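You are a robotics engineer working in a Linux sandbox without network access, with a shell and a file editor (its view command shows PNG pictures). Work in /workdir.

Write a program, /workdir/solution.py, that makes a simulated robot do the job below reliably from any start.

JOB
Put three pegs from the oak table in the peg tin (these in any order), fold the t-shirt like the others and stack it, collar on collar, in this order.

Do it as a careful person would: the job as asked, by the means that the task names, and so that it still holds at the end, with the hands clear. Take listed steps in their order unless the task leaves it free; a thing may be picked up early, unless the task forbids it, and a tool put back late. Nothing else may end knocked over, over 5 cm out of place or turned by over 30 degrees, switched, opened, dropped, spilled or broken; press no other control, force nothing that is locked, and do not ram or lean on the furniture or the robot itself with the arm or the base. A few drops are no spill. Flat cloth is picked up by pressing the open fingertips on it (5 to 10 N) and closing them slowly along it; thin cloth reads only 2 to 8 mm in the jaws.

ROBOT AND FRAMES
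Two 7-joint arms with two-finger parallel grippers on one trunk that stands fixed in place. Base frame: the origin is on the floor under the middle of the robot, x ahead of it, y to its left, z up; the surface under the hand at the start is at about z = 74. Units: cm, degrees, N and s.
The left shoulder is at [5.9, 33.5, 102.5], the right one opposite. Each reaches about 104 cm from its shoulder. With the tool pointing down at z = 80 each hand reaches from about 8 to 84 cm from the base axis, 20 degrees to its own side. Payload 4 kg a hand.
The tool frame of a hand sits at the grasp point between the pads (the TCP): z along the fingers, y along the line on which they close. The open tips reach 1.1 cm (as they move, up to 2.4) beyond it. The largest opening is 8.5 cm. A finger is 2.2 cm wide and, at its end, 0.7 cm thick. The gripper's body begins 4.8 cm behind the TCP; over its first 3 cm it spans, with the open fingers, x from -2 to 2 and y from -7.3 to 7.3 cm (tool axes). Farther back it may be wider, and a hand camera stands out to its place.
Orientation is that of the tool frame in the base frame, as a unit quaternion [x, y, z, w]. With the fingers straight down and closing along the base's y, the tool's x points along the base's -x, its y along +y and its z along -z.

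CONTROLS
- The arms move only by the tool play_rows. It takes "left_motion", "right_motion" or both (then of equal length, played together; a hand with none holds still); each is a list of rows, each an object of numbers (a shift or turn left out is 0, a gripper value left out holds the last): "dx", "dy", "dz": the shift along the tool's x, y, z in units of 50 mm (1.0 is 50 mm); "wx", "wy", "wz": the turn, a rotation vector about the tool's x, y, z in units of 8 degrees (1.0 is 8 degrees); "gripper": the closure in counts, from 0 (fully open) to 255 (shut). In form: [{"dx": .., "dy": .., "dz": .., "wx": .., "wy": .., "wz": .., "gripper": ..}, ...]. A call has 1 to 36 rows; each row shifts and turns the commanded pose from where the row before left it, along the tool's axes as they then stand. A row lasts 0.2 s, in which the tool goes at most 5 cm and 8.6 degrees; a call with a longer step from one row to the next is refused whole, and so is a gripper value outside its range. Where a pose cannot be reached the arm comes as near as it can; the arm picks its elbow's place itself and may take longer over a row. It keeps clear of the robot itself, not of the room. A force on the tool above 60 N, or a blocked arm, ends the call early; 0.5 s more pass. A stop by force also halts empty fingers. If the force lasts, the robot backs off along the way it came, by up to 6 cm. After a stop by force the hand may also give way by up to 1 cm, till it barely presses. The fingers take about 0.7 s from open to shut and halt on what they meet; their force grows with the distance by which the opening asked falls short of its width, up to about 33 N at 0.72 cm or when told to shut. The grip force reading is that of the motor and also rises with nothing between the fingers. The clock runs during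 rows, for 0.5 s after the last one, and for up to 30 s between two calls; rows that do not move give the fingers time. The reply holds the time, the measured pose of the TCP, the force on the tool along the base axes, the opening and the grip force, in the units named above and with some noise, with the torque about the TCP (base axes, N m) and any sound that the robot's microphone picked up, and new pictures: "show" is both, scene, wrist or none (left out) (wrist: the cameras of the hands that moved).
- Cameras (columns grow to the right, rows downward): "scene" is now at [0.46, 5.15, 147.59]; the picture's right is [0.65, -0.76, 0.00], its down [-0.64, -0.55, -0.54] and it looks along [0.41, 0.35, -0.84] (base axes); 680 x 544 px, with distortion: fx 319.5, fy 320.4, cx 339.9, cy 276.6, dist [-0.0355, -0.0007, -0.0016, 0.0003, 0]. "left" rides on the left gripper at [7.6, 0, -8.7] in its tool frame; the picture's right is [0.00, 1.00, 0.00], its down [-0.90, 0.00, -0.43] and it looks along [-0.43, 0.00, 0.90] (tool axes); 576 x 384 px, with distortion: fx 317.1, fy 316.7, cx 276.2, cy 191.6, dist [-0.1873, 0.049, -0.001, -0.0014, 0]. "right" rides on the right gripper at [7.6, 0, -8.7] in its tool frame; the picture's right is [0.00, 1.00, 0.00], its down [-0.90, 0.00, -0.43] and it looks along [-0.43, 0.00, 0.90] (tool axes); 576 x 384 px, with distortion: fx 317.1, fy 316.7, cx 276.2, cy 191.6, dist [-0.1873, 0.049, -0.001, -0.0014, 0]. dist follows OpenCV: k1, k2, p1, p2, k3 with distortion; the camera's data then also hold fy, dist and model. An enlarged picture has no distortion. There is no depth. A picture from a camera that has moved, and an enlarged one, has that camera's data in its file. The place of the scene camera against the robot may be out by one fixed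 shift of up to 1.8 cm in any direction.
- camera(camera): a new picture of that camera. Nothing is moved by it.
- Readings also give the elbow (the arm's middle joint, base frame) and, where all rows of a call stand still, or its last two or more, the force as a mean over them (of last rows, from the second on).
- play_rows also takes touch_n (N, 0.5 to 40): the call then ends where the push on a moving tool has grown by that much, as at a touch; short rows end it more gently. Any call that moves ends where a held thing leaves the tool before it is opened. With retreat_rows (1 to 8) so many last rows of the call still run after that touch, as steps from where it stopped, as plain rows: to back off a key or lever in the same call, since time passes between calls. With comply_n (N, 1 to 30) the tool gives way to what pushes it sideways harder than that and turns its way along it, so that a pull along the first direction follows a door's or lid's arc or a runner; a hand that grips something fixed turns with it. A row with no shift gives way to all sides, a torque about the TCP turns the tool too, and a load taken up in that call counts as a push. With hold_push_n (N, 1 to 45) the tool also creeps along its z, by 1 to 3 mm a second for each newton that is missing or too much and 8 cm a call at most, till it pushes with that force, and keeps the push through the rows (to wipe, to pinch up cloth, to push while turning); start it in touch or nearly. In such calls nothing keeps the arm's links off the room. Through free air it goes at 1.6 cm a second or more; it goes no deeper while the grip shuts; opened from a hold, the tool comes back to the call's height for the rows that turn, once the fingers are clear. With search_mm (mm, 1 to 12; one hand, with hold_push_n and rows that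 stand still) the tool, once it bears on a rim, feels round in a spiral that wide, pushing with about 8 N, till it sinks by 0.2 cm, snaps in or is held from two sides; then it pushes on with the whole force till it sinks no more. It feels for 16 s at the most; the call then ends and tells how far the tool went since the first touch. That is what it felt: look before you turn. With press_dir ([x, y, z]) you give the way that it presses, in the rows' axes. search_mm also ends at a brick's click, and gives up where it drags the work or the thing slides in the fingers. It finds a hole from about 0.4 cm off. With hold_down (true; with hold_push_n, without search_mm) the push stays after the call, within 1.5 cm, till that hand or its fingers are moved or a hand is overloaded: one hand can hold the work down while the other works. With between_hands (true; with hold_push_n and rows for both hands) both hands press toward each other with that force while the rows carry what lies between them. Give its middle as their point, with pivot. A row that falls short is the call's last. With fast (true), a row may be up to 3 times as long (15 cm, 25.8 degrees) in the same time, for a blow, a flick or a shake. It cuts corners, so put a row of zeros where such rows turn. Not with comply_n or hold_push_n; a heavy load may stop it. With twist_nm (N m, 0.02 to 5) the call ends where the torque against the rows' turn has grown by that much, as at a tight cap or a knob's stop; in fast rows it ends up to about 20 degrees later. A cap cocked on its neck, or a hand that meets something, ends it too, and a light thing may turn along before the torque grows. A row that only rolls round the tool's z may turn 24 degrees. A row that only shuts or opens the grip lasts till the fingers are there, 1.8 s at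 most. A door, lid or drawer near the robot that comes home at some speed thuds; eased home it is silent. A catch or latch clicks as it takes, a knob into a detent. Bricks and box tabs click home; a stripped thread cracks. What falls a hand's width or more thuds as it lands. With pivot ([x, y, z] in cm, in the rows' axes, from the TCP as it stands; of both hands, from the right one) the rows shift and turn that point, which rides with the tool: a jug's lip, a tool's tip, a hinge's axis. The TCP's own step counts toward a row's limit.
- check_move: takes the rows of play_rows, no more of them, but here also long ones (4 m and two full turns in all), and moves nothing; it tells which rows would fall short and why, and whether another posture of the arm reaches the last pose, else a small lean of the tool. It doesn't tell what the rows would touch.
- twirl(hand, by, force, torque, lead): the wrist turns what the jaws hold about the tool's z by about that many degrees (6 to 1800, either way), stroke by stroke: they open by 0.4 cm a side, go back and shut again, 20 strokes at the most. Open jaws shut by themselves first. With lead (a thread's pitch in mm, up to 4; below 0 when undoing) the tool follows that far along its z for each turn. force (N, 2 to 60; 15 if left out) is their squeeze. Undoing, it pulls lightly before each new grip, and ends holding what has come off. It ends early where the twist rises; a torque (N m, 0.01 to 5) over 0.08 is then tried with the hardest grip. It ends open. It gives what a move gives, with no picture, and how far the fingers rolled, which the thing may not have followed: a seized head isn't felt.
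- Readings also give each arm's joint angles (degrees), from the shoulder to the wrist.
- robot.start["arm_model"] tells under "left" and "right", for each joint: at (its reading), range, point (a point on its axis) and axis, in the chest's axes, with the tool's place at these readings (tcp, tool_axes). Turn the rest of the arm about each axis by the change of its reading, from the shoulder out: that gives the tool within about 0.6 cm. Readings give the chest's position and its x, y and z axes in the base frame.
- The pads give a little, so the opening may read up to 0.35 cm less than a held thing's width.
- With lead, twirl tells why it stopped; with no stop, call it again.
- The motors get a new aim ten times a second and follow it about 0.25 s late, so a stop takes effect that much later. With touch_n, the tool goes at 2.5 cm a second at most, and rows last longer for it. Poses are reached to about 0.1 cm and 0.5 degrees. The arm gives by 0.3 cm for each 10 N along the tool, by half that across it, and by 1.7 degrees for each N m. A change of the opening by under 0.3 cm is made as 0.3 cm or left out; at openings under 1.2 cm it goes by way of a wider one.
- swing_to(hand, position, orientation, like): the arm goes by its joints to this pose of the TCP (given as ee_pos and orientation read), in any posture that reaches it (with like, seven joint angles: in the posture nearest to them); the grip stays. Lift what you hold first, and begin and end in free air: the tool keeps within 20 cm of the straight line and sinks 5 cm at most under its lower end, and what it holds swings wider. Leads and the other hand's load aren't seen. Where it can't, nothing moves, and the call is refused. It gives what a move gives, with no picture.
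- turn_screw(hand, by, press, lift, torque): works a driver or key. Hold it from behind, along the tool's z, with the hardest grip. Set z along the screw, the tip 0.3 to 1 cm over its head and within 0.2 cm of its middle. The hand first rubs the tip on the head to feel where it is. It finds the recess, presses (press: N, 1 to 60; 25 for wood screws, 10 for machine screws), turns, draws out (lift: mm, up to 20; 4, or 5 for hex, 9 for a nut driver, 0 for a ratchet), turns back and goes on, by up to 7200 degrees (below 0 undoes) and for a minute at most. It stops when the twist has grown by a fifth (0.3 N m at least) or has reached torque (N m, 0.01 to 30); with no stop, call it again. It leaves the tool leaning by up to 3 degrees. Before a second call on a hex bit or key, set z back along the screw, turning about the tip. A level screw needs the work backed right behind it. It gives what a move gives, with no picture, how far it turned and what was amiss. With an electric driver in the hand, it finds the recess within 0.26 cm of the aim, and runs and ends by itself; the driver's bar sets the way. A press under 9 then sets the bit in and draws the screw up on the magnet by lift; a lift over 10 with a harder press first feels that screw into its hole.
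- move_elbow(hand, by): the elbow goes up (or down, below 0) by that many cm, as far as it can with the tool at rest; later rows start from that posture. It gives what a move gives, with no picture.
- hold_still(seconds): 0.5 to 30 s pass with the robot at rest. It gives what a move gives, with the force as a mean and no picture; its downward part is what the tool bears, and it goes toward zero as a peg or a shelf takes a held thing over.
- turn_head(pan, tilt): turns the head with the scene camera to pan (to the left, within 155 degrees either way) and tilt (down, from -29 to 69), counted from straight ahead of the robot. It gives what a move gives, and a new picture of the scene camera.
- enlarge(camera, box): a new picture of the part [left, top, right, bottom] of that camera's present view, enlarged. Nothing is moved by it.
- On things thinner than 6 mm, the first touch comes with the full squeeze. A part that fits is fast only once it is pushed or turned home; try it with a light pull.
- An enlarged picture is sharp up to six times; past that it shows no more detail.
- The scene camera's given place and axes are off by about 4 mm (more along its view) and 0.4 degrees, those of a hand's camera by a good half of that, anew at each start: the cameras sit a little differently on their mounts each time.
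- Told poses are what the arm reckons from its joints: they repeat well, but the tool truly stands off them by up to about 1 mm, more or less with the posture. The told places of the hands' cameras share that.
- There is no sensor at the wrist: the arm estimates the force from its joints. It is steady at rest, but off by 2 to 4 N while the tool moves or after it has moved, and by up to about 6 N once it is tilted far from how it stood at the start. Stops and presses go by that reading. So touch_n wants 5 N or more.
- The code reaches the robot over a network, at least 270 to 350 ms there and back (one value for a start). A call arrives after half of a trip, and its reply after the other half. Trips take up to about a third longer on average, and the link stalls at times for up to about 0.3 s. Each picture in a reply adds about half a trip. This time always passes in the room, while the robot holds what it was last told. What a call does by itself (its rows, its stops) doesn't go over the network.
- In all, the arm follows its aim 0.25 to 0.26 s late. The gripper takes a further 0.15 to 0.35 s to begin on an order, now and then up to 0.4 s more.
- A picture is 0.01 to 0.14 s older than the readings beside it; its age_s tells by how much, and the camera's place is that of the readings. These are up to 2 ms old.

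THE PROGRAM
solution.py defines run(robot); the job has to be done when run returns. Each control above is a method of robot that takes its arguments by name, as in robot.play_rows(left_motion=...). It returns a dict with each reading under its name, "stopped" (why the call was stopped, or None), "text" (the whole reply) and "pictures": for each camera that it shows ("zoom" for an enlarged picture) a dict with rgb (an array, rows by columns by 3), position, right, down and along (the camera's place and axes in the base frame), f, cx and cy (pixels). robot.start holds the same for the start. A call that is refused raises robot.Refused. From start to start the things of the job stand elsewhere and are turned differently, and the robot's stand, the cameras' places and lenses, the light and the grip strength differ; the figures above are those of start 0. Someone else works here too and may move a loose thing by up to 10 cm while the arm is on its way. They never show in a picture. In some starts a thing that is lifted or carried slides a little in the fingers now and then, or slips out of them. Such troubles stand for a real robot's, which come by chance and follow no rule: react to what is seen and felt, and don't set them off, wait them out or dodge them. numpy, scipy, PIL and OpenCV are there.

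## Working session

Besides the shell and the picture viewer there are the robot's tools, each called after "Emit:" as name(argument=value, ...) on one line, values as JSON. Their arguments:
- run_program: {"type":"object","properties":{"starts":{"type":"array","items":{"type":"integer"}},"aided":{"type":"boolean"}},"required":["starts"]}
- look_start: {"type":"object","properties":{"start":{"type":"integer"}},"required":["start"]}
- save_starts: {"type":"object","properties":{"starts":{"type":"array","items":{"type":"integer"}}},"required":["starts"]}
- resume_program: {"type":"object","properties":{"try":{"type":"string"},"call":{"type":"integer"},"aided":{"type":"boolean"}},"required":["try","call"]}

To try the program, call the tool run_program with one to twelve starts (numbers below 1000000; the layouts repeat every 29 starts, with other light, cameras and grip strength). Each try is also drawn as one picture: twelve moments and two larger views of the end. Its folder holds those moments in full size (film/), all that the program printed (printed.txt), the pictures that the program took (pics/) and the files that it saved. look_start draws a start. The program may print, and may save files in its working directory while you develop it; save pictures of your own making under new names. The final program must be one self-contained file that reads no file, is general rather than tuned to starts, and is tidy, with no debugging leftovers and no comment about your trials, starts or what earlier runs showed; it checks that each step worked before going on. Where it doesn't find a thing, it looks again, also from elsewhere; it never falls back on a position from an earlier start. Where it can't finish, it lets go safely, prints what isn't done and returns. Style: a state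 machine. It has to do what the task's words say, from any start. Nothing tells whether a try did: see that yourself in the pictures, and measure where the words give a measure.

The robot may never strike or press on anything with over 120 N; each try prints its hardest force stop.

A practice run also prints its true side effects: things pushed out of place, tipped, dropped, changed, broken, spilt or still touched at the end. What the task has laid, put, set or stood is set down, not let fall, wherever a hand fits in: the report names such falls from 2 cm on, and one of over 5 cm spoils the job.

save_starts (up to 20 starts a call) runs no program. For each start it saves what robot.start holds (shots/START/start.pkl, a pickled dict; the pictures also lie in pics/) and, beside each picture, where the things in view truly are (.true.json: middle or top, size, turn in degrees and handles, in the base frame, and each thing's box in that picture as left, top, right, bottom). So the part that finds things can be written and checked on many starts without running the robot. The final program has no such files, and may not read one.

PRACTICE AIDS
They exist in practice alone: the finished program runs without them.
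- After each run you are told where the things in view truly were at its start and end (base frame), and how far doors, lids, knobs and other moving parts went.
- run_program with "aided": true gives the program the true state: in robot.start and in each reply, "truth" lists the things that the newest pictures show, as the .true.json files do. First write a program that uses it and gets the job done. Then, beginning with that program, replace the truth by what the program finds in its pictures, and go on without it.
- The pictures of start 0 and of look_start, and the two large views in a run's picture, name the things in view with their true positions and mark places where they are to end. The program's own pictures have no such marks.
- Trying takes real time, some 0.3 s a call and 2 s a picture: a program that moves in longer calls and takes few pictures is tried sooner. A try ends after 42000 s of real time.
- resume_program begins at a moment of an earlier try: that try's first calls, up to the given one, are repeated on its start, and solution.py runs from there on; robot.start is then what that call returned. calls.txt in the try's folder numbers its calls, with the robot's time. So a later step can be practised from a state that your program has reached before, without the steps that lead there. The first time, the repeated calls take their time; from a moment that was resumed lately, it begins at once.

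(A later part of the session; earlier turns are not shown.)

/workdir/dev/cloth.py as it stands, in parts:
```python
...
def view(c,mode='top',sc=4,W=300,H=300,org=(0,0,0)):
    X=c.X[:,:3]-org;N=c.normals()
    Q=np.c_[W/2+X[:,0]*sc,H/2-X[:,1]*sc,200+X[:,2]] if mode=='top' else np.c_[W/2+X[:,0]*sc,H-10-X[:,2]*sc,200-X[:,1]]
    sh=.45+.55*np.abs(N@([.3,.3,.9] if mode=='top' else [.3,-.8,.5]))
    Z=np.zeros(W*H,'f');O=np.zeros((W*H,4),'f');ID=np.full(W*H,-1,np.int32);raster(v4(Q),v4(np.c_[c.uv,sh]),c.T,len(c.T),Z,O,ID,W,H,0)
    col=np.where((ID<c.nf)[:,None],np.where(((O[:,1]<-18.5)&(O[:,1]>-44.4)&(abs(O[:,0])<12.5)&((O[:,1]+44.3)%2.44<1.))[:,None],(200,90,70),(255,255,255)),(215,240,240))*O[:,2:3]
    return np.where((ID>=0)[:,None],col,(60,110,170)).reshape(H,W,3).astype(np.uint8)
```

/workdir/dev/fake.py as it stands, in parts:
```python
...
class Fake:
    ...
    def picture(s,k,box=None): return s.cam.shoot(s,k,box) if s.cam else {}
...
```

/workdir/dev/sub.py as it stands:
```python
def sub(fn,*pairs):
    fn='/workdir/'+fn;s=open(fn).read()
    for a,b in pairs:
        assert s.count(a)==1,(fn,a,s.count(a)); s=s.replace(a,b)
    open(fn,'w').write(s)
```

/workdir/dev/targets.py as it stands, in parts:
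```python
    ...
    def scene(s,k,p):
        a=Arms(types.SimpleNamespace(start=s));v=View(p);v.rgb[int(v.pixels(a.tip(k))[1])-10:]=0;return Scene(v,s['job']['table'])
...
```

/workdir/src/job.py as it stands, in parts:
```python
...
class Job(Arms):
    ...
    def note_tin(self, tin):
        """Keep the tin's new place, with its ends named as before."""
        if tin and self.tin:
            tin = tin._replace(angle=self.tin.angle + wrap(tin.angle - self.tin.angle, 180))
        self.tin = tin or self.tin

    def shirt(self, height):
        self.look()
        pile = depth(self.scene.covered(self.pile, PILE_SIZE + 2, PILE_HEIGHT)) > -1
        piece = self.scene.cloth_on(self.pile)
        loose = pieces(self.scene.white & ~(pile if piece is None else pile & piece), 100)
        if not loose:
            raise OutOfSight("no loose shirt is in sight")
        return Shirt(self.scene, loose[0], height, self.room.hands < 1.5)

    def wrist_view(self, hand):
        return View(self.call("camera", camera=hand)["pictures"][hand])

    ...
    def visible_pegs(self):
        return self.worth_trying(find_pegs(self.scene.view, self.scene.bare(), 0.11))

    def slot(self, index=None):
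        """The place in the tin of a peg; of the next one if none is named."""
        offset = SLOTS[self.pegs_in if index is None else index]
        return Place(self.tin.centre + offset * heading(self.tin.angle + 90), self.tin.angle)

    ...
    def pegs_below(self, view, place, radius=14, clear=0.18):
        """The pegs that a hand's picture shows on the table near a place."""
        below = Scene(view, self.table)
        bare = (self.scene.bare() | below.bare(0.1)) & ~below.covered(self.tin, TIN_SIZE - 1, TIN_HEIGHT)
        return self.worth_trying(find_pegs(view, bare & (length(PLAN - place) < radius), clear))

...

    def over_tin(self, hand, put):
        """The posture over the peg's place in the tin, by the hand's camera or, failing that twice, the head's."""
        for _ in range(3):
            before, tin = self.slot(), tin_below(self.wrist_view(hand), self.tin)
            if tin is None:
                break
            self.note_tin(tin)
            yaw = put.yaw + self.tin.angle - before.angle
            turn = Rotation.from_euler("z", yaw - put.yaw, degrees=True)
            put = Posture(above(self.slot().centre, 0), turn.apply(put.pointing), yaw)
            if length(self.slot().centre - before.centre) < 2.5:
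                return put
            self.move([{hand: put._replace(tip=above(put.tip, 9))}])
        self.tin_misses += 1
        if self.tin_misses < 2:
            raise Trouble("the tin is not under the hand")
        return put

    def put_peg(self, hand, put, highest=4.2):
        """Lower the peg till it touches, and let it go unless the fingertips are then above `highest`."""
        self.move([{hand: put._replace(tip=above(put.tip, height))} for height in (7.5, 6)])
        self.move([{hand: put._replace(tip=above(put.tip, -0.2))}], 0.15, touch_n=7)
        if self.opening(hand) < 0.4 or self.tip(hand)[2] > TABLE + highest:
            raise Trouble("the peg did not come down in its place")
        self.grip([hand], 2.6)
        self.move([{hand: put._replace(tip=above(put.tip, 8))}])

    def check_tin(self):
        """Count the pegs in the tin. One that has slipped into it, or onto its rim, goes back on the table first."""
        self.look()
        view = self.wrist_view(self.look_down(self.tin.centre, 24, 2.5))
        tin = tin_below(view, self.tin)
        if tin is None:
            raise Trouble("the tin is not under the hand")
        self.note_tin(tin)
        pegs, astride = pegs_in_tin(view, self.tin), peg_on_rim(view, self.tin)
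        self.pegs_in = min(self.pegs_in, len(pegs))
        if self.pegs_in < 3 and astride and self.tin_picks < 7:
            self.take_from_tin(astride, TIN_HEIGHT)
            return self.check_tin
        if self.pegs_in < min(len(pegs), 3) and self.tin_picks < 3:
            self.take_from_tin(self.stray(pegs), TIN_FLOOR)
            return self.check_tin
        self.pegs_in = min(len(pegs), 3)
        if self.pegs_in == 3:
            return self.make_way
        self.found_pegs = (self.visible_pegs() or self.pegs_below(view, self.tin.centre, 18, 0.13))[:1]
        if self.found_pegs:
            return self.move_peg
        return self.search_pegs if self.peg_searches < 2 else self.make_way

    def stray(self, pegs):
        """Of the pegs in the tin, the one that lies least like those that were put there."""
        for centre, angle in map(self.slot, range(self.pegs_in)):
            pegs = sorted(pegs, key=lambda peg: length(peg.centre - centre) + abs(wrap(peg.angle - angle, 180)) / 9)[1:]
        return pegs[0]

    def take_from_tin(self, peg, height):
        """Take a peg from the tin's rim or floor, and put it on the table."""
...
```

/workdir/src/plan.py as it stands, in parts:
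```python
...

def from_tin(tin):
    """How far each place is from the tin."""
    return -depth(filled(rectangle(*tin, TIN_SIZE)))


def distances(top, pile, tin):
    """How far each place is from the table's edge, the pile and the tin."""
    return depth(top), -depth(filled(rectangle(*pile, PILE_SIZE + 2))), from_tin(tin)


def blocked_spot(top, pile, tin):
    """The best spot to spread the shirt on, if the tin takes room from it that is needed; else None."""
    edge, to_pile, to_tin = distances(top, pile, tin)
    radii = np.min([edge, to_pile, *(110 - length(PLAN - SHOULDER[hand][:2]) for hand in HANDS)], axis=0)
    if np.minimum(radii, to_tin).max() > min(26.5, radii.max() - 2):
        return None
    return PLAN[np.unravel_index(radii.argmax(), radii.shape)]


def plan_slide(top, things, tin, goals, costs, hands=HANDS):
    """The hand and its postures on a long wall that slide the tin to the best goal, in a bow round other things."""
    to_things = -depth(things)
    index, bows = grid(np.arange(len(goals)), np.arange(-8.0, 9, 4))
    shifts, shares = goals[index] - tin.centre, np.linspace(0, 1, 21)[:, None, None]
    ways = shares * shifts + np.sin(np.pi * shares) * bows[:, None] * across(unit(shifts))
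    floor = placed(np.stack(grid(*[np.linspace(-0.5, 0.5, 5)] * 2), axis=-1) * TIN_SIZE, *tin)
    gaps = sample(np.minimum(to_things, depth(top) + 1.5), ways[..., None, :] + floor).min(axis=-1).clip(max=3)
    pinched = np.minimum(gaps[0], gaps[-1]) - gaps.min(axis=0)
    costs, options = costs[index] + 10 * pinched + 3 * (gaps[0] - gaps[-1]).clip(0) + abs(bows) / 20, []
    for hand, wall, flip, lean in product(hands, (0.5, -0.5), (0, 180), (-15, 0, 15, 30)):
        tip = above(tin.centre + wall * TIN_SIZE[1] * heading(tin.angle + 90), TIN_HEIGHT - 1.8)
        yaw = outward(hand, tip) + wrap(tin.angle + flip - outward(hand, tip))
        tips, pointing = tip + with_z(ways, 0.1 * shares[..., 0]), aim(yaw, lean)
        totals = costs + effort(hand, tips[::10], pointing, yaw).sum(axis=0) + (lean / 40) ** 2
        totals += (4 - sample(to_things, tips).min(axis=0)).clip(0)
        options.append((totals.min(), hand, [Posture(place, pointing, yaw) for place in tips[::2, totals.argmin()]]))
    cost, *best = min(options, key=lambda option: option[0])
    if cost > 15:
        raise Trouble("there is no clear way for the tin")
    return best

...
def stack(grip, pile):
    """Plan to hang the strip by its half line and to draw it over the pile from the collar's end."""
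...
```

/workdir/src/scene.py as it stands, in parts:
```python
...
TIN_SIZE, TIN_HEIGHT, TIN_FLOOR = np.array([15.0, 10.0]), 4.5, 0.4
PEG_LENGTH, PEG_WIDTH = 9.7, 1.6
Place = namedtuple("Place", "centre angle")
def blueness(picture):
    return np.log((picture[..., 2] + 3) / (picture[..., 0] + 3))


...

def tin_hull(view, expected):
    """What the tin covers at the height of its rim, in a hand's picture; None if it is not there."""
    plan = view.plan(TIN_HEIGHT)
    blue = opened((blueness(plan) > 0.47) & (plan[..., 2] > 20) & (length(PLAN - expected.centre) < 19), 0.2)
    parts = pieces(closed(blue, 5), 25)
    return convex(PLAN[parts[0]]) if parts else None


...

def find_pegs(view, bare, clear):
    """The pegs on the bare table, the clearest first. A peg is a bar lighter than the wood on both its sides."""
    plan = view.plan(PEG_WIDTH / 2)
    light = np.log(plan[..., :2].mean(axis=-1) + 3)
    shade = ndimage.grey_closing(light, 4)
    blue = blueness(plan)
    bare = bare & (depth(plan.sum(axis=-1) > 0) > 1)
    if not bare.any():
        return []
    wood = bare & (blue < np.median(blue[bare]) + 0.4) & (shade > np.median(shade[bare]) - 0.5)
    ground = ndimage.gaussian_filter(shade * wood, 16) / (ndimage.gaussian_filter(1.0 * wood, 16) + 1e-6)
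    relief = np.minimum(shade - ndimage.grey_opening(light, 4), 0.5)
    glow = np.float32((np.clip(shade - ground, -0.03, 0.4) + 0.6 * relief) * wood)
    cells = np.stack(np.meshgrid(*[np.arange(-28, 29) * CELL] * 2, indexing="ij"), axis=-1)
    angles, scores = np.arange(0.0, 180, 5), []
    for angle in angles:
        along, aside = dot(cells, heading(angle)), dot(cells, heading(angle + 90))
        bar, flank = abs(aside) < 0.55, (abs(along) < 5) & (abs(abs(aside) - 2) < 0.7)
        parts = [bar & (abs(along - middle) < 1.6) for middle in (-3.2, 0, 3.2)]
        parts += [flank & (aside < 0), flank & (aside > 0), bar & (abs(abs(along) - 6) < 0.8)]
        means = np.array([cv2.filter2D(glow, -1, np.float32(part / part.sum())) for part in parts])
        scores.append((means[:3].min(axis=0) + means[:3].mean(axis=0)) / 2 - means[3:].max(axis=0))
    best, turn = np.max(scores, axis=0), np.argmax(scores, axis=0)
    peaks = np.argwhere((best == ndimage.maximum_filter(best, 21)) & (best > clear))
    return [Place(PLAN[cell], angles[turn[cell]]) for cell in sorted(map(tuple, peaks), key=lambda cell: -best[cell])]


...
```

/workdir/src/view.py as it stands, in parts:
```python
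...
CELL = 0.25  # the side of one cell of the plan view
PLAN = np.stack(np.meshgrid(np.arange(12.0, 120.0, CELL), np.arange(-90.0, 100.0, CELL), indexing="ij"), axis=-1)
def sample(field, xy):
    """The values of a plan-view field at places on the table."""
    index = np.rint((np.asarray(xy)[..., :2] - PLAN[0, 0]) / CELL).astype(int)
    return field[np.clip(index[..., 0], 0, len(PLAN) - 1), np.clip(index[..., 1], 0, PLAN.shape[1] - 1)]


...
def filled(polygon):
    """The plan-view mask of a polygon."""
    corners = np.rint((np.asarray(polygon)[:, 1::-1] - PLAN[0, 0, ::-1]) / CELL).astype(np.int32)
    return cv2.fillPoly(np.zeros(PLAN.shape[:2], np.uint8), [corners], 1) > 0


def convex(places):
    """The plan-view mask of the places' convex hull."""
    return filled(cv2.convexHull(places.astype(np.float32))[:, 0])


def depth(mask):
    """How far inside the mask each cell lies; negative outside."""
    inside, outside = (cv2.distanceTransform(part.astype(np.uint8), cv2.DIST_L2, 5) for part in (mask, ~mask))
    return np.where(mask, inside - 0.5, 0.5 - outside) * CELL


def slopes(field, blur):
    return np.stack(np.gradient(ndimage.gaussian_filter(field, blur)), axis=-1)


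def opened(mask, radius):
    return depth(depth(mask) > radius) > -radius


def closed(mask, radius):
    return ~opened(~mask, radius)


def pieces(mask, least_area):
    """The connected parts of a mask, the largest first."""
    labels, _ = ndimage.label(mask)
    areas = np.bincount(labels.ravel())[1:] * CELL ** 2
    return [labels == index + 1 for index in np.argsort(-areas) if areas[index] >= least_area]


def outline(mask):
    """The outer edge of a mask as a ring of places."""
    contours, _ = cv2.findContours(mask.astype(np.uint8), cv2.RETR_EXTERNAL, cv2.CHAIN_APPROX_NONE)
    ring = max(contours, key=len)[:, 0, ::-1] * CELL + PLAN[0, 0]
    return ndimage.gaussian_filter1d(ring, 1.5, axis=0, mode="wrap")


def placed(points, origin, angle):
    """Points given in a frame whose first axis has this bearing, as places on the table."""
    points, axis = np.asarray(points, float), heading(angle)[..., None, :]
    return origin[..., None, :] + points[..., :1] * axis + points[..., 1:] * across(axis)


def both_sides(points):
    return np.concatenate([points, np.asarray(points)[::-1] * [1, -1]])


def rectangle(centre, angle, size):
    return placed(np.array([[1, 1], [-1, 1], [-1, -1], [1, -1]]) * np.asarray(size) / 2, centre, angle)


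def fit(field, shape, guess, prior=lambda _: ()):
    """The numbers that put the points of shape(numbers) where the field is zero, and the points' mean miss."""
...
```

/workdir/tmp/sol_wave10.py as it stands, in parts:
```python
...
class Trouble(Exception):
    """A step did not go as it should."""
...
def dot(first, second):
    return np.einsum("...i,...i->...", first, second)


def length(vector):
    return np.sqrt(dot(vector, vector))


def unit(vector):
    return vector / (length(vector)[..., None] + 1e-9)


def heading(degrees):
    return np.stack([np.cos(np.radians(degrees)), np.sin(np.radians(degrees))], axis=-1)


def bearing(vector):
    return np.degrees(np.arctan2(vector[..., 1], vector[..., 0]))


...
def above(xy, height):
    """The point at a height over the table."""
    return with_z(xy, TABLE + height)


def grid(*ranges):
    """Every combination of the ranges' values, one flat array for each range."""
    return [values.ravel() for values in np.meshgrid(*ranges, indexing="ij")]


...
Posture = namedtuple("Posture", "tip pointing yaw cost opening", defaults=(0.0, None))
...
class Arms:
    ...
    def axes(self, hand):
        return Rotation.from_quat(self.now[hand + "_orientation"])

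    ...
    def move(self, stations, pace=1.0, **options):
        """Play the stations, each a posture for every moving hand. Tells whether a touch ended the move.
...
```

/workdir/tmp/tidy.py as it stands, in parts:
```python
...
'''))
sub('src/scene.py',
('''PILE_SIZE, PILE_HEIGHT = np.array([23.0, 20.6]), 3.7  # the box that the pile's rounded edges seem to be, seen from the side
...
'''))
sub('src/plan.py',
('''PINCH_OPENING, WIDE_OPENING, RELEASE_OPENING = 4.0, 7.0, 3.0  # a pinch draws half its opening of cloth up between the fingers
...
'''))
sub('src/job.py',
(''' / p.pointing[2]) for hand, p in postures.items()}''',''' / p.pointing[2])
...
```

View /workdir/tmp/a.png

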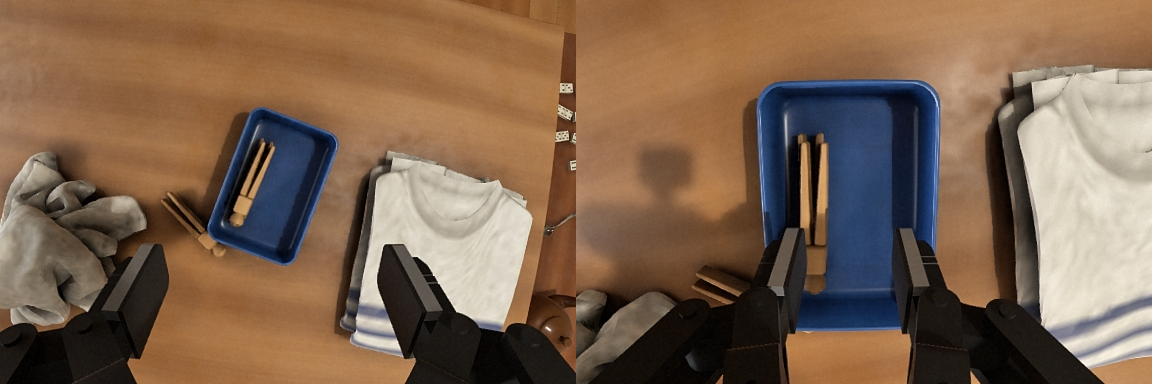

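```bash
cd /workdir && cat dev/sub.py && cat > tmp/e.py <<'EOF'
import sys;sys.path.insert(0,'dev')
from sub import sub
s=open('src/scene.py').read()
a=s.index('def tin_hull(');b=s.index('def find_pegs(')
s=s[:a]+'''def from_tin(tin):
    """How far each place is from the tin."""
    return -depth(filled(rectangle(*tin, TIN_SIZE)))


def tin_below(view, expected):
    """The tin's place in a hand's picture, found by the end of its rim that the fingers do not hide; else None."""
    plan = view.plan(TIN_HEIGHT)
    blue = opened((blueness(plan) > 0.47) & (plan[..., 2] > 20) & (length(PLAN - expected.centre) < 19), 0.2)
    parts = pieces(closed(blue, 5), 25)
    if not parts:
        return None
    hull = convex(PLAN[parts[0]])
    angle = expected.angle + 180 * (dot(heading(expected.angle), view.axes[1, :2]) > 0)
    end, side = [[0.5, aside] for aside in (0.1, 0.2, 0.3)], [[along, 0.5] for along in np.linspace(0, 0.38, 6)]
    rim = both_sides(end + side) * TIN_SIZE
    middle = PLAN[hull].mean(axis=0)
    middle += (dot(PLAN[hull] - middle, heading(angle)).max() - TIN_SIZE[0] / 2) * heading(angle)
    numbers, miss = fit(depth(hull), lambda x: placed(rim, x[:2], x[2]), np.append(middle, angle))
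    return Place(numbers[:2], numbers[2]) if miss < 0.8 else None


def wood_by_tin(view, tin, height):
    """What is as brown as the table round the tin, seen at a height."""
    blue = blueness(view.plan(height))
    return blue < np.percentile(blue[abs(from_tin(tin) - 2) < 1], 35) + 0.6


def peg_on_rim(view, tin):
    """Where a peg hides the rim, and the bearing across the rim there, in a picture from straight above the tin."""
    rim = outline(opened(from_tin(tin) < -0.3, 1))
    normals = unit(sample(slopes(from_tin(tin), 4), rim))
    crossings = rim + np.linspace(-0.7, 0.7, 9)[:, None, None] * normals
    hidden = np.flatnonzero(sample(wood_by_tin(view, tin, TIN_HEIGHT), crossings).all(axis=0))
    if len(hidden) < 2:
        return None
    middle = hidden[len(hidden) // 2]
    return Place(rim[middle], bearing(normals[middle]))


def pegs_in_tin(view, tin):
    """The pegs on the tin's floor, in a picture from straight above it. The wood's area tells how many there are."""
    wood = wood_by_tin(view, tin, PEG_WIDTH) & (from_tin(tin) < -0.5)
    *offsets, angles = grid(np.arange(-4, 4.1, 0.5), np.arange(-4, 4.1, 0.25), np.arange(0.0, 180, 5))
    centres = placed(np.stack(offsets, axis=-1), *tin)
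    bars = placed(np.stack(grid(np.linspace(-4.6, 4.6, 13), [-0.5, 0, 0.5]), axis=-1), centres, angles)
    pegs, left = [], closed(wood, 0.3)
    for _ in range(min(round(wood.sum() * CELL ** 2 / PEG_LENGTH / PEG_WIDTH), 3)):
        best = sample(left, bars).mean(axis=-1).argmax()
        pegs.append(Place(centres[best], angles[best]))
        left &= ~filled(rectangle(*pegs[-1], (PEG_LENGTH + 1, PEG_WIDTH + 0.4)))
    return pegs


'''+s[b:]
open('src/scene.py','w').write(s)
sub('src/plan.py',('''def from_tin(tin):
    """How far each place is from the tin."""
    return -depth(filled(rectangle(*tin, TIN_SIZE)))


''',''))
s=open('src/job.py').read()
a=s.index('    def over_tin(');b=s.index('    def put_peg(')
s=s[:a]+'''    def over_tin(self, hand, put):
        """The posture over the peg's place in the tin, as the hand's camera shows it."""
        for _ in range(3):
            before = self.slot()
            self.see_tin(self.wrist_view(hand))
            turn = self.tin.angle - before.angle
            pointing = Rotation.from_euler("z", turn, degrees=True).apply(put.pointing)
            put = Posture(above(self.slot().centre, 0), pointing, put.yaw + turn)
            if length(self.slot().centre - before.centre) < 2.5:
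                return put
            self.move([{hand: put._replace(tip=above(put.tip, 9))}])
        raise Trouble("the tin does not stay under the hand")

'''+s[b:]
open('src/job.py','w').write(s)
sub('src/job.py',('''        tin = tin_below(view, self.tin)
        if tin is None:
            raise Trouble("the tin is not under the hand")
        self.note_tin(tin)
        pegs, astride = pegs_in_tin(view, self.tin), peg_on_rim(view, self.tin)
        self.pegs_in = min(self.pegs_in, len(pegs))
        if self.pegs_in < 3 and astride and self.tin_picks < 7:
            self.take_from_tin(astride, TIN_HEIGHT)
            return self.check_tin
        if self.pegs_in < min(len(pegs), 3) and self.tin_picks < 3:
            self.take_from_tin(self.stray(pegs), TIN_FLOOR)
            return self.check_tin
        self.pegs_in = min(len(pegs), 3)
        if self.pegs_in == 3:
            return self.make_way
        self.found_pegs = (self.visible_pegs() or self.pegs_below(view, self.tin.centre, 18, 0.13))[:1]
''','''        astride = self.see_tin(view) and peg_on_rim(view, self.tin)
        inside, outside = pegs_in_tin(view, self.tin), self.visible_pegs()
        count = min(len(inside), max(3 - len(outside), self.pegs_in))
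        self.pegs_in = min(self.pegs_in, count)
        if self.pegs_in < 3 and astride and self.tin_picks < 5:
            self.take_from_tin(astride, TIN_HEIGHT)
            return self.check_tin
        if self.pegs_in < count and self.tin_picks < 3:
            self.take_from_tin(self.stray(inside), TIN_FLOOR)
            return self.check_tin
        self.pegs_in = count
        if count == 3:
            return self.make_way
        self.found_pegs = (outside or self.pegs_below(view, self.tin.centre, 18, 0.13))[:1]
'''),('''    def shirt(self, height):
''','''    def see_tin(self, view):
        """Note the tin's place in a hand's picture. Tells whether it was found; from the third miss on, that may do."""
        tin = tin_below(view, self.tin)
        self.note_tin(tin)
        self.tin_misses += tin is None
        if tin is None and self.tin_misses < 3:
            raise Trouble("the tin is not under the hand")
        return tin is not None

    def shirt(self, height):
'''))
EOF
python3 tmp/e.py && export OMP_NUM_THREADS=1 OPENBLAS_NUM_THREADS=1 && python3 dev/tins.py runs/026_* runs/025_start{0,1,13,18,9}
```

```text
def sub(fn,*pairs):
    fn='/workdir/'+fn;s=open(fn).read()
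    for a,b in pairs:
        assert s.count(a)==1,(fn,a,s.count(a)); s=s.replace(a,b)
    open(fn,'w').write(s)
119
```

View /workdir/tmp/a.png

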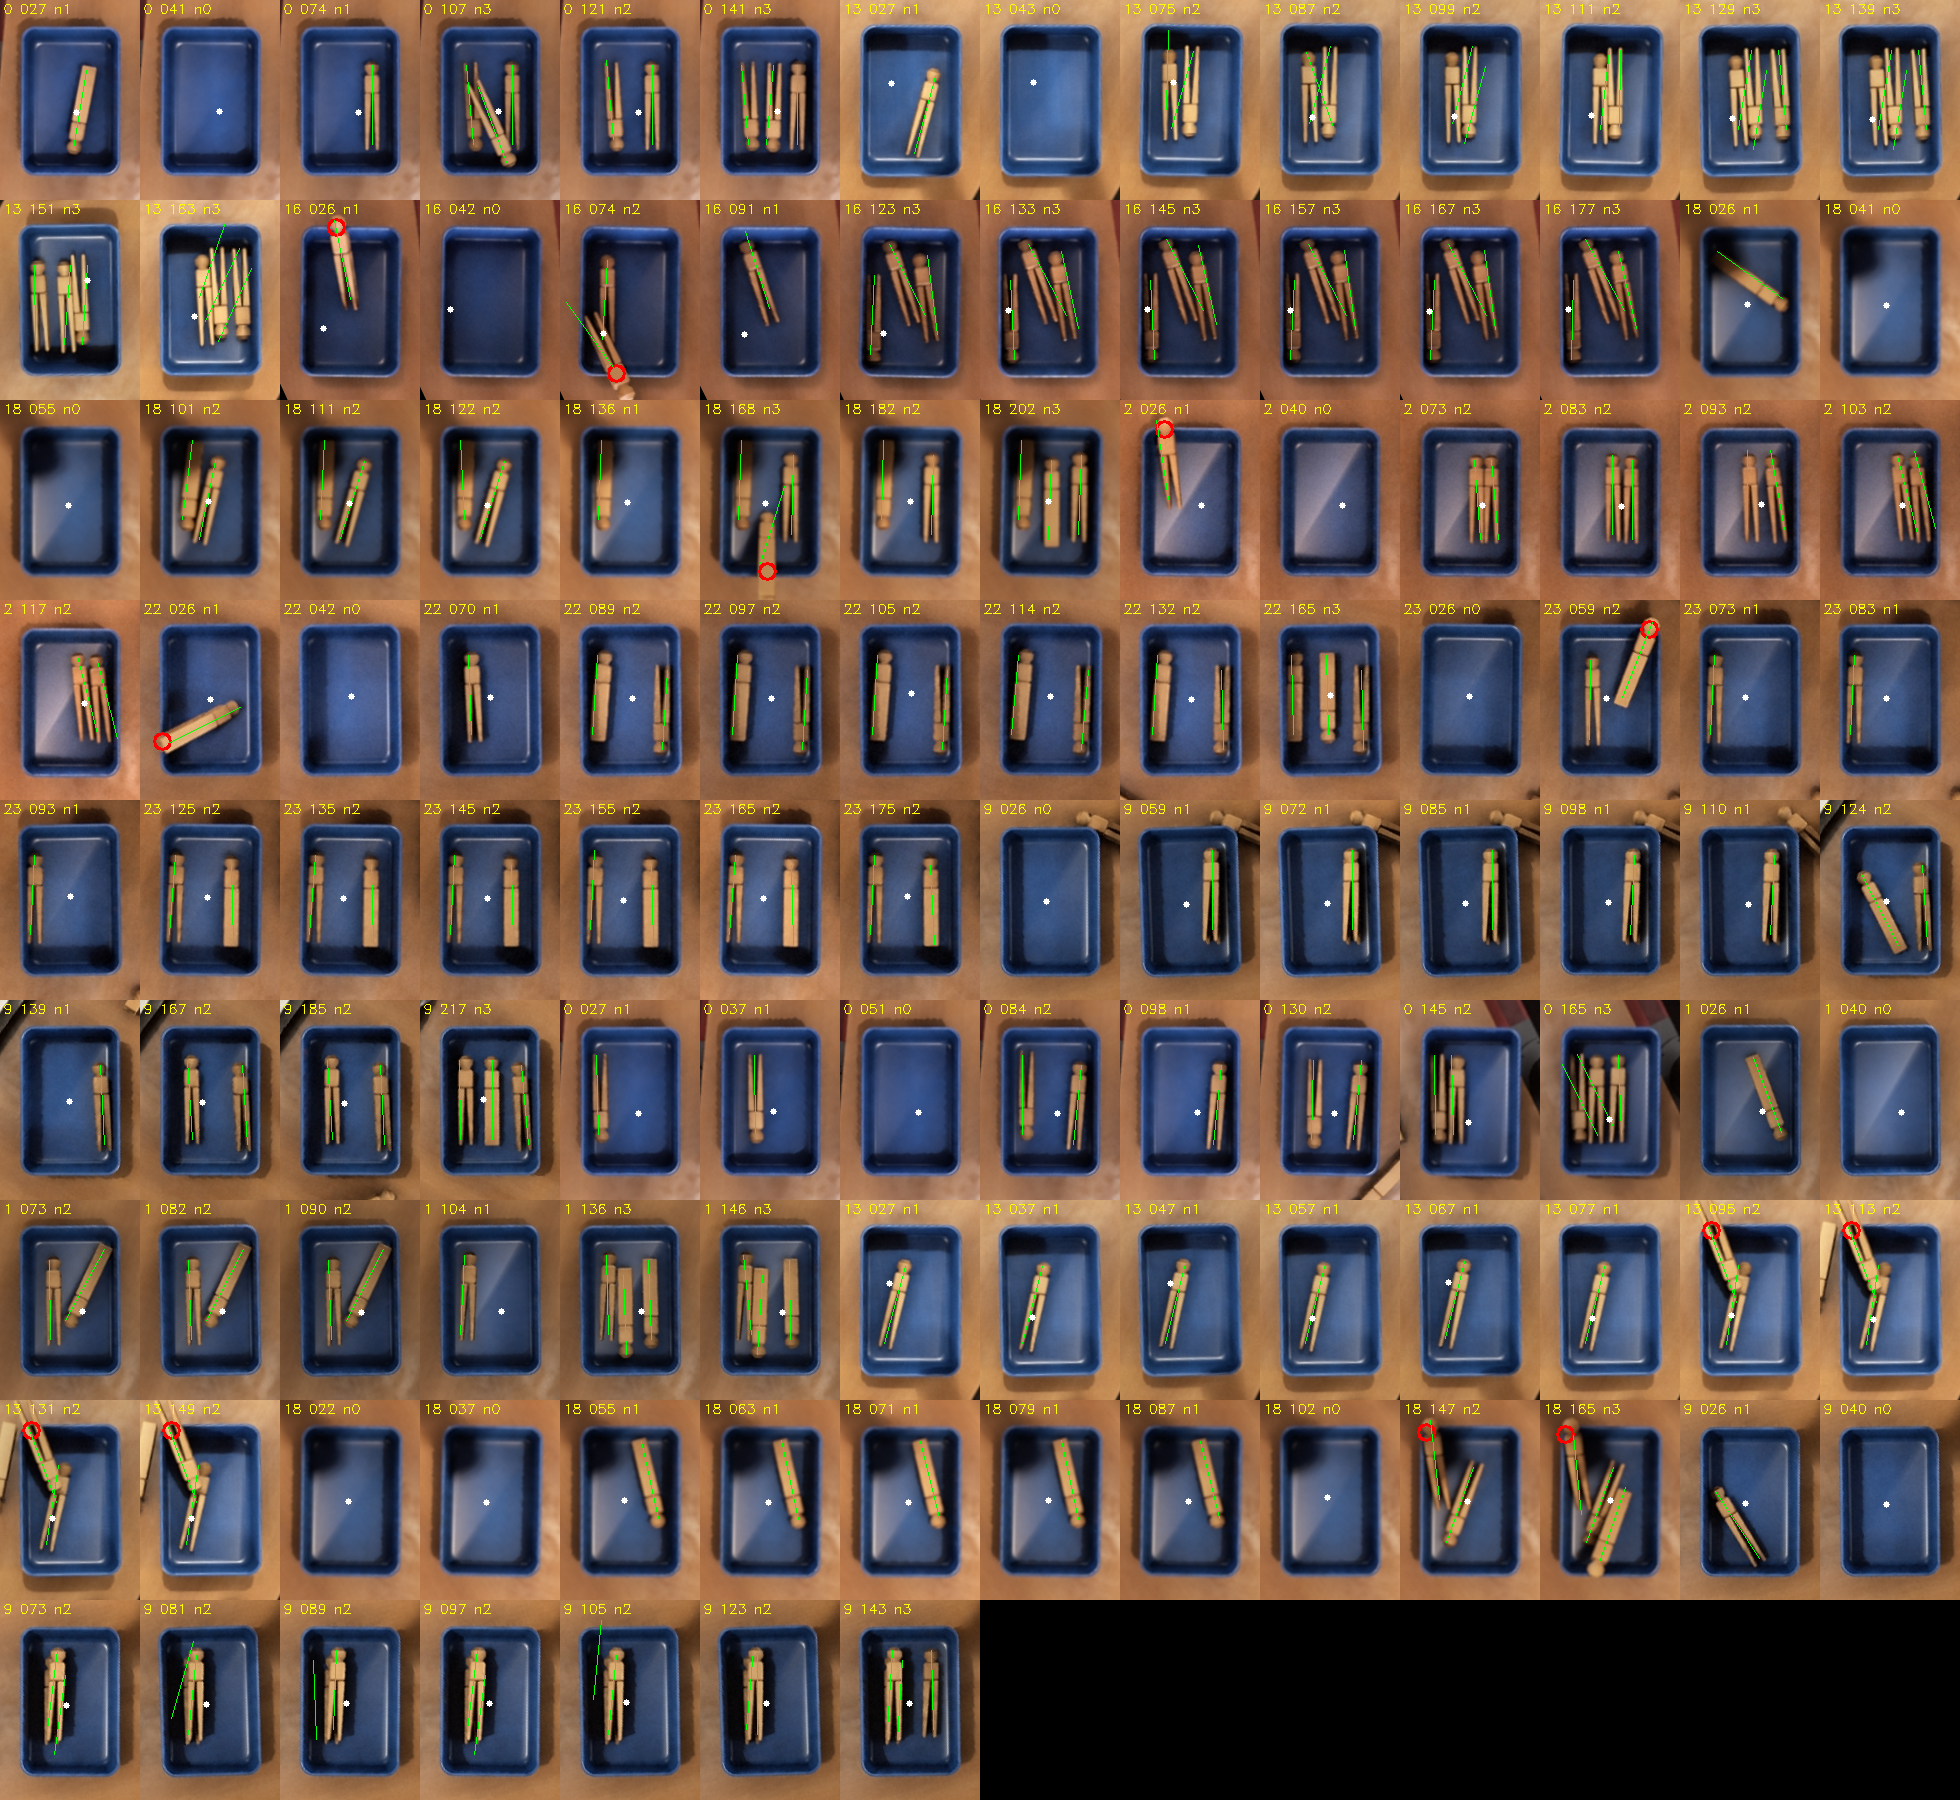

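```bash
cd /workdir && python3 - <<'EOF'
import sys;sys.path.insert(0,'dev')
from sub import sub
sub('src/scene.py',("return Place(rim[middle], bearing(normals[middle]))","return Place(rim[middle] - 0.5 * normals[middle], bearing(normals[middle]))"))
EOF
cat dev/mk.sh; dev/mk.sh solution.py 1 && cat dev/drops.py >> solution.py && python3 -m pyflakes solution.py 2>/dev/null | head; awk 'length>120' src/*.py
```

```text
#!/bin/bash
# mk.sh OUT [trace]
cd /workdir; cat src/arms.py src/view.py src/scene.py src/shirt.py src/plan.py src/job.py > $1
[ -n "$2" ] && cat dev/trace.py >> $1
exit 0
```

Emit:
run_program(starts=[16,22,23,2,5,11], aided=true)

```text
start 16: the program ran to its end; ended at 648 s after 242 calls; force stops 0; side effects: none; picture: runs/027_start16/film.png
truly, at the start (base frame, cm): peg middle [29.5, -3.0, 74.8], turned -142.0 degrees; dolly tin top [31.2, -23.8, 74.4], turned -98.0 degrees; peg middle [48.3, -13.4, 74.8], turned 93.0 degrees; peg middle [46.9, 28.9, 74.8], turned -153.0 degrees; white t-shirt middle [50.5, 8.8, 77.3], its own corners (two of the hem, then the upper outer ends) [[47.5, 9.8, 77.3], [50.2, 5.4, 74.1], [53.0, 14.9, 74.1], [55.0, -2.5, 74.1]], the middle of its top edge [55.6, 6.7, 74.1], 18% lying open; peg tin middle [31.2, -23.8, 76.2], turned -98.0 degrees; folded white t-shirt middle [56.0, -33.1, 77.1], turned -102.0 degrees; folded white t-shirt middle [57.0, -33.4, 75.0], turned -105.0 degrees
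truly, at the end (base frame, cm): peg middle [29.1, -25.6, 76.8], turned -98.0 degrees; peg middle [29.4, -23.3, 78.4], turned 82.0 degrees; peg middle [29.4, -23.5, 75.2], turned 83.0 degrees; white t-shirt middle [50.5, 8.8, 77.3], its own corners (two of the hem, then the upper outer ends) [[47.5, 9.8, 77.3], [50.2, 5.4, 74.1], [53.0, 14.9, 74.1], [55.0, -2.5, 74.1]], the middle of its top edge [55.6, 6.7, 74.1], 18% lying open
move_peg: DROP end [-6.3 -1.1] 21 with 0 in
move_peg: DROP end [ 6.  -2.4] 24 with 1 in
  take [ 6.7 -1.3] 0 4.5
  taken
move_peg: the hand's camera shows no peg there
move_peg: the hand's camera shows no peg there
move_peg: the hand's camera shows no peg there
move_peg: the hand's camera shows no peg there
move_peg: the hand's camera shows no peg there
move_peg: the hand's camera shows no peg there
move_peg: the hand's camera shows no peg there
move_peg: the hand's camera shows no peg there
  take [ 3.5 -2. ] -13 0.4
  taken
pegs 2 tries 10
Not done: only 2 of the three pegs are in the tin.

start 22: the program ran to its end; ended at 394 s after 141 calls; force stops 0; side effects: dolly peg was dropped, not set down; peg was let fall 6 cm into its place; picture: runs/027_start22/film.png
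truly, at the start (base frame, cm): peg middle [74.2, 40.0, 74.8], turned 150.0 degrees; dolly tin top [49.7, 0.3, 74.4], turned 14.0 degrees; peg middle [42.6, 17.0, 74.8], turned -120.0 degrees; peg middle [73.9, 0.4, 74.8], turned 34.0 degrees; white t-shirt middle [65.1, 23.2, 77.3], its own corners (two of the hem, then the upper outer ends) [[62.0, 22.8, 77.3], [66.2, 19.9, 74.1], [65.0, 29.7, 74.1], [73.8, 14.7, 74.1]], the middle of its top edge [70.6, 23.4, 74.1], 18% lying open; peg tin middle [49.7, 0.3, 76.2], turned 14.0 degrees; folded white t-shirt middle [63.8, -27.1, 77.1], turned -93.0 degrees; folded white t-shirt middle [64.7, -27.1, 75.0], turned -96.0 degrees
truly, at the end (base frame, cm): peg middle [50.2, -1.4, 75.2], turned -145.0 degrees; dolly tin top [49.5, 0.9, 74.4], turned 14.0 degrees; peg middle [48.2, 4.2, 75.2], turned -161.0 degrees; peg middle [47.9, 2.4, 75.2], turned 20.0 degrees; white t-shirt middle [65.1, 23.2, 77.3], its own corners (two of the hem, then the upper outer ends) [[62.0, 22.8, 77.3], [66.2, 19.9, 74.1], [65.0, 29.7, 74.1], [73.8, 14.7, 74.1]], the middle of its top edge [70.6, 23.4, 74.1], 18% lying open
move_peg: a finger came down on something
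move_peg: DROP end [7.  1.1] 3 with 0 in
move_peg: DROP in [1.4 0.5] 11 with 1 in
move_peg: the hand's camera shows no peg there
move_peg: the hand's camera shows no peg there
move_peg: the hand's camera shows no peg there
  take [ 1.  -0.7] 5 0.4
check_tin: the jaws missed the peg
  take [ 1. -1.] 9 0.4
check_tin: the jaws missed the peg
  take [ 0.5 -3.5] 5 0.4
check_tin: a finger came down on something
move_peg: the hand's camera shows no peg there
pegs 3 tries 4

start 23: the program ran to its end; ended at 458 s after 180 calls; force stops 0; side effects: none; picture: runs/027_start23/film.png
truly, at the start (base frame, cm): peg middle [63.9, 59.3, 74.8], turned -116.0 degrees; dolly tin top [55.9, 16.2, 74.4], turned 101.0 degrees; peg middle [75.0, 11.8, 74.8], turned -28.0 degrees; peg middle [46.9, 35.3, 74.8], turned -153.0 degrees; white t-shirt middle [66.0, 36.3, 77.3], its own corners (two of the hem, then the upper outer ends) [[63.3, 37.9, 77.3], [64.9, 33.0, 74.1], [69.9, 41.5, 74.1], [67.7, 24.2, 74.1]], the middle of its top edge [70.5, 33.1, 74.1], 19% lying open
truly, at the end (base frame, cm): peg middle [53.7, 14.7, 75.2], turned -79.0 degrees; dolly tin top [56.2, 16.1, 74.4], turned 102.0 degrees; peg middle [59.2, 17.0, 75.2], turned 103.0 degrees; peg middle [56.3, 16.7, 75.2], turned 101.0 degrees; white t-shirt middle [66.0, 36.3, 77.3], its own corners (two of the hem, then the upper outer ends) [[63.3, 37.9, 77.3], [64.9, 33.0, 74.1], [69.9, 41.5, 74.1], [67.7, 24.2, 74.1]], the middle of its top edge [70.5, 33.1, 74.1], 19% lying open
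move_peg: DROP end [-5.1 -2.1] -23 with 0 in
move_peg: the jaws missed the peg
move_peg: DROP side [2.4 8. ] -49 with 1 in
  take [-6.7 -3.2] 11 4.5
  taken
  free [49.  16.2] tin [56.2 16.3]
  slid [ 6.8 -1.3]
move_peg: DROP end [-5.4  0.4] -13 with 2 in
  take [-6.7 -0.2] 0 4.5
  taken
pegs 3 tries 1

start 2: the program ran to its end; ended at 545 s after 208 calls; force stops 0; side effects: dolly peg was dropped, not set down; peg was let fall 7 cm into its place; picture: runs/027_start2/film.png
truly, at the start (base frame, cm): peg middle [31.4, -27.2, 74.8], turned 61.0 degrees; dolly tin top [38.4, -56.4, 74.4], turned 85.0 degrees; peg middle [38.7, 6.3, 74.8], turned -65.0 degrees; peg middle [52.1, -31.5, 74.8], turned -160.0 degrees; white t-shirt middle [56.5, -12.3, 77.3], its own corners (two of the hem, then the upper outer ends) [[53.8, -10.7, 77.3], [55.4, -15.6, 74.1], [60.4, -7.1, 74.1], [58.2, -24.4, 74.1]], the middle of its top edge [61.0, -15.5, 74.1], 18% lying open; peg tin middle [38.4, -56.4, 76.2], turned 85.0 degrees; folded white t-shirt middle [60.8, -52.9, 77.1], turned -78.0 degrees; folded white t-shirt middle [61.9, -51.6, 75.0], turned -80.0 degrees
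truly, at the end (base frame, cm): peg middle [36.9, -55.9, 75.2], turned 90.0 degrees; dolly tin top [38.7, -56.4, 74.4], turned 85.0 degrees; peg middle [41.2, -56.0, 75.2], turned 86.0 degrees; peg middle [35.2, -55.8, 75.2], turned -90.0 degrees; white t-shirt middle [56.5, -12.3, 77.3], its own corners (two of the hem, then the upper outer ends) [[53.8, -10.7, 77.3], [55.4, -15.6, 74.1], [60.4, -7.1, 74.1], [58.2, -24.4, 74.1]], the middle of its top edge [61.0, -15.5, 74.1], 18% lying open; peg tin middle [38.7, -56.4, 76.2], turned 85.0 degrees
move_peg: DROP end [6.3 2.2] -6 with 0 in
  take [6.8 1.9] 0 4.5
  taken
move_peg: DROP in [0.  0.2] 7 with 1 in
move_peg: the hand's camera shows no peg there
move_peg: the hand's camera shows no peg there
move_peg: the hand's camera shows no peg there
move_peg: the hand's camera shows no peg there
move_peg: the hand's camera shows no peg there
move_peg: the hand's camera shows no peg there
move_peg: the hand's camera shows no peg there
move_peg: the hand's camera shows no peg there
  take [0. 1.] -10 0.4
check_tin: the jaws missed the peg
  take [-0.  1.] 4 0.4
check_tin: the jaws missed the peg
  take [0.  3.5] 5 0.4
check_tin: a finger came down on something
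move_peg: the hand's camera shows no peg there
pegs 3 tries 10

start 5: the program ran to its end; ended at 570 s after 205 calls; force stops 0; side effects: peg was let fall 3 cm into its place; picture: runs/027_start5/film.png
truly, at the start (base frame, cm): peg middle [66.5, 24.8, 74.8], turned 165.0 degrees; dolly tin top [35.5, 1.0, 74.4], turned -88.0 degrees; peg middle [38.9, 33.4, 74.8], turned 112.0 degrees; peg middle [29.4, 48.8, 74.8], turned -95.0 degrees; white t-shirt middle [50.5, 38.8, 77.3], its own corners (two of the hem, then the upper outer ends) [[47.5, 39.8, 77.3], [50.1, 35.4, 74.1], [53.0, 44.9, 74.1], [55.0, 27.5, 74.1]], the middle of its top edge [55.6, 36.7, 74.1], 18% lying open; peg tin middle [35.5, 1.0, 76.2], turned -88.0 degrees; folded white t-shirt middle [66.1, 1.9, 77.1], turned -109.0 degrees; folded white t-shirt middle [67.1, 2.0, 75.0], turned -112.0 degrees
truly, at the end (base frame, cm): peg middle [45.9, -14.6, 74.8], turned -165.0 degrees; dolly tin top [35.1, 0.6, 74.4], turned -89.0 degrees; peg middle [38.2, 1.5, 75.2], turned 91.0 degrees; peg middle [32.6, 0.1, 75.2], turned 85.0 degrees; white t-shirt middle [50.5, 38.8, 77.3], its own corners (two of the hem, then the upper outer ends) [[47.5, 39.8, 77.3], [50.1, 35.4, 74.1], [53.0, 44.9, 74.1], [54.9, 27.5, 74.1]], the middle of its top edge [55.6, 36.7, 74.1], 18% lying open
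move_peg: DROP end [ 6.3 -1.5] 21 with 0 in
  take [3.5 0.3] -53 0.4
  taken
move_peg: DROP side [ 0.3 -4. ] 66 with 1 in
  take [-3.  -0.3] 38 0.4
check_tin: the jaws missed the peg
  take [-3.5  0.5] 50 0.4
  taken
move_peg: DROP side [-0.8 -4.7] -65 with 2 in
  take [-1.7 -4.3] -90 4.5
  taken
move_peg: the hand's camera shows no peg there
move_peg: the hand's camera shows no peg there
pegs 2 tries 2
Not done: only 2 of the three pegs are in the tin.

start 11: the program ran to its end; ended at 427 s after 160 calls; force stops 0; side effects: none; picture: runs/027_start11/film.png
truly, at the start (base frame, cm): peg middle [56.2, 35.3, 74.8], turned -64.0 degrees; dolly tin top [59.6, -8.3, 74.4], turned 163.0 degrees; peg middle [37.9, -28.4, 74.8], turned 85.0 degrees; peg middle [44.4, 14.6, 74.8], turned -111.0 degrees; white t-shirt middle [66.3, 17.0, 77.3], its own corners (two of the hem, then the upper outer ends) [[63.3, 18.0, 77.3], [66.0, 13.6, 74.1], [68.9, 23.0, 74.1], [70.7, 5.7, 74.1]], the middle of its top edge [71.4, 14.9, 74.1], 18% lying open; peg tin middle [59.6, -8.3, 76.2], turned 163.0 degrees; folded white t-shirt middle [65.1, -29.3, 77.1], turned -99.0 degrees; folded white t-shirt middle [66.1, -29.8, 75.0], turned -102.0 degrees
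truly, at the end (base frame, cm): peg middle [59.8, -8.9, 75.2], turned -16.0 degrees; dolly tin top [59.4, -8.6, 74.4], turned 164.0 degrees; peg middle [60.6, -6.4, 75.2], turned -16.0 degrees; peg middle [58.1, -11.2, 75.2], turned 166.0 degrees; white t-shirt middle [66.3, 17.0, 77.3], its own corners (two of the hem, then the upper outer ends) [[63.3, 18.0, 77.3], [66.0, 13.6, 74.1], [68.9, 23.0, 74.1], [70.7, 5.7, 74.1]], the middle of its top edge [71.4, 14.9, 74.1], 18% lying open
move_peg: DROP end [-9.1  1. ] -8 with 0 in
move_peg: DROP end [ 8.4 -0.3] 17 with 1 in
  free [70.2 -6.2] tin [59.7 -8.4]
  slid [-5.7  3.9]
move_peg: DROP end [ 5.6 -1.6] 20 with 2 in
  take [ 6.6 -1.1] -2 4.5
  taken
pegs 3 tries 1
```

```bash
cd /workdir && for s in 5 16 2; do echo "--- $s"; grep -E "visible_pegs|^!!|camera" runs/027_start$s/log.txt | cut -c1-200 | tail -32; done; cat dev/load.py
```

```text
--- 5
#109 camera
   visible_pegs -> [[[47.2, 15.0], 0.0]] 2.5s
#118 camera
#123 camera
!! move_peg: DROP side [-0.8 -4.7] -65 with 2 in
#131 camera
   visible_pegs -> [] 2.5s
   visible_pegs -> [] 2.5s
#147 camera
   visible_pegs -> [[[46.0, -15.0], 15.0]] 2.4s
   visible_pegs -> [[[46.0, -15.0], 15.0]] 2.4s
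#152 camera
!! move_peg: the hand's camera shows no peg there
#157 camera
   visible_pegs -> [[[46.0, -15.0], 15.0]] 2.4s
   visible_pegs -> [[[46.0, -15.0], 15.0]] 2.4s
#162 camera
!! move_peg: the hand's camera shows no peg there
#167 camera
   visible_pegs -> [] 2.5s
#171 camera
#175 camera
#179 camera
   visible_pegs -> [] 2.4s
#185 camera
   visible_pegs -> [] 2.4s
#189 camera
#193 camera
#197 camera
   visible_pegs -> [] 2.4s
#203 camera
   visible_pegs -> [] 2.4s
--- 16
   visible_pegs -> [[[47.8, 46.5], 170.0], [[72.2, 46.5], 10.0]] 2.5s
   visible_pegs -> [[[48.0, 46.5], 170.0], [[72.0, 46.5], 10.0], [[68.0, 46.5], 170.0]] 2.4s
#153 camera
!! move_peg: the hand's camera shows no peg there
#158 camera
   visible_pegs -> [[[72.2, 46.5], 10.0]] 2.5s
   visible_pegs -> [[[72.2, 46.5], 10.0]] 2.4s
#163 camera
!! move_peg: the hand's camera shows no peg there
#168 camera
   visible_pegs -> [] 2.5s
   visible_pegs -> [] 2.4s
#184 camera
   visible_pegs -> [[[46.2, -10.0], 0.0]] 2.5s
   visible_pegs -> [[[46.2, -10.0], 0.0], [[58.8, 46.5], 10.0], [[68.0, 46.5], 170.0]] 2.5s
#189 camera
#194 camera
   visible_pegs -> [] 2.4s
#204 camera
   visible_pegs -> [] 2.4s
#208 camera
#212 camera
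#216 camera
   visible_pegs -> [] 2.4s
#222 camera
   visible_pegs -> [] 2.3s
#226 camera
#230 camera
#234 camera
   visible_pegs -> [] 2.4s
#240 camera
   visible_pegs -> [] 2.3s
--- 2
   visible_pegs -> [[[67.2, 27.0], 170.0], [[77.8, 27.0], 170.0]] 2.5s
   visible_pegs -> [[[67.2, 27.0], 170.0], [[77.8, 27.0], 170.0]] 2.4s
#142 camera
!! move_peg: the hand's camera shows no peg there
#147 camera
   visible_pegs -> [[[77.5, 27.0], 170.0]] 2.4s
   visible_pegs -> [[[77.8, 27.0], 170.0]] 2.4s
   visible_pegs -> [[[77.8, 27.0], 170.0]] 2.4s
#152 camera
!! move_peg: the hand's camera shows no peg there
#157 camera
   visible_pegs -> [[[77.5, 27.0], 170.0]] 2.4s
   visible_pegs -> [[[77.8, 27.0], 170.0]] 2.4s
   visible_pegs -> [[[77.8, 27.0], 170.0]] 2.4s
#162 camera
!! move_peg: the hand's camera shows no peg there
#167 camera
   visible_pegs -> [] 2.4s
   visible_pegs -> [] 2.4s
#177 camera
   visible_pegs -> [] 2.4s
   visible_pegs -> [] 2.4s
#187 camera
   visible_pegs -> [] 2.4s
   visible_pegs -> [] 2.4s
#196 camera
   visible_pegs -> [[[27.5, 26.8], 175.0]] 2.4s
   visible_pegs -> [] 2.5s
#201 camera
!! move_peg: the hand's camera shows no peg there
#206 camera
   visible_pegs -> [] 2.4s
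import sys,glob,json,pickle,cv2,numpy as np,os
def pic(f):
    c=json.load(open(f[:-4]+'.json'));c['rgb']=cv2.imread(f)[...,::-1].copy();return c
def build(*names):
    g={}
    exec(''.join(open(f'/workdir/src/{n}.py').read() for n in names),g);return g
def sheet(ims,cols):
    H=max(i.shape[0] for i in ims);W=max(i.shape[1] for i in ims);ims=[np.pad(i,((0,H-i.shape[0]),(0,W-i.shape[1]),(0,0))) for i in ims]
    ims=ims+[ims[0]*0]*(-len(ims)%cols);return np.vstack([np.hstack(ims[i:i+cols]) for i in range(0,len(ims),cols)])
def label(im,t): im=np.ascontiguousarray(im);cv2.putText(im,str(t),(3,13),0,.45,(0,255,255),1);return im
```

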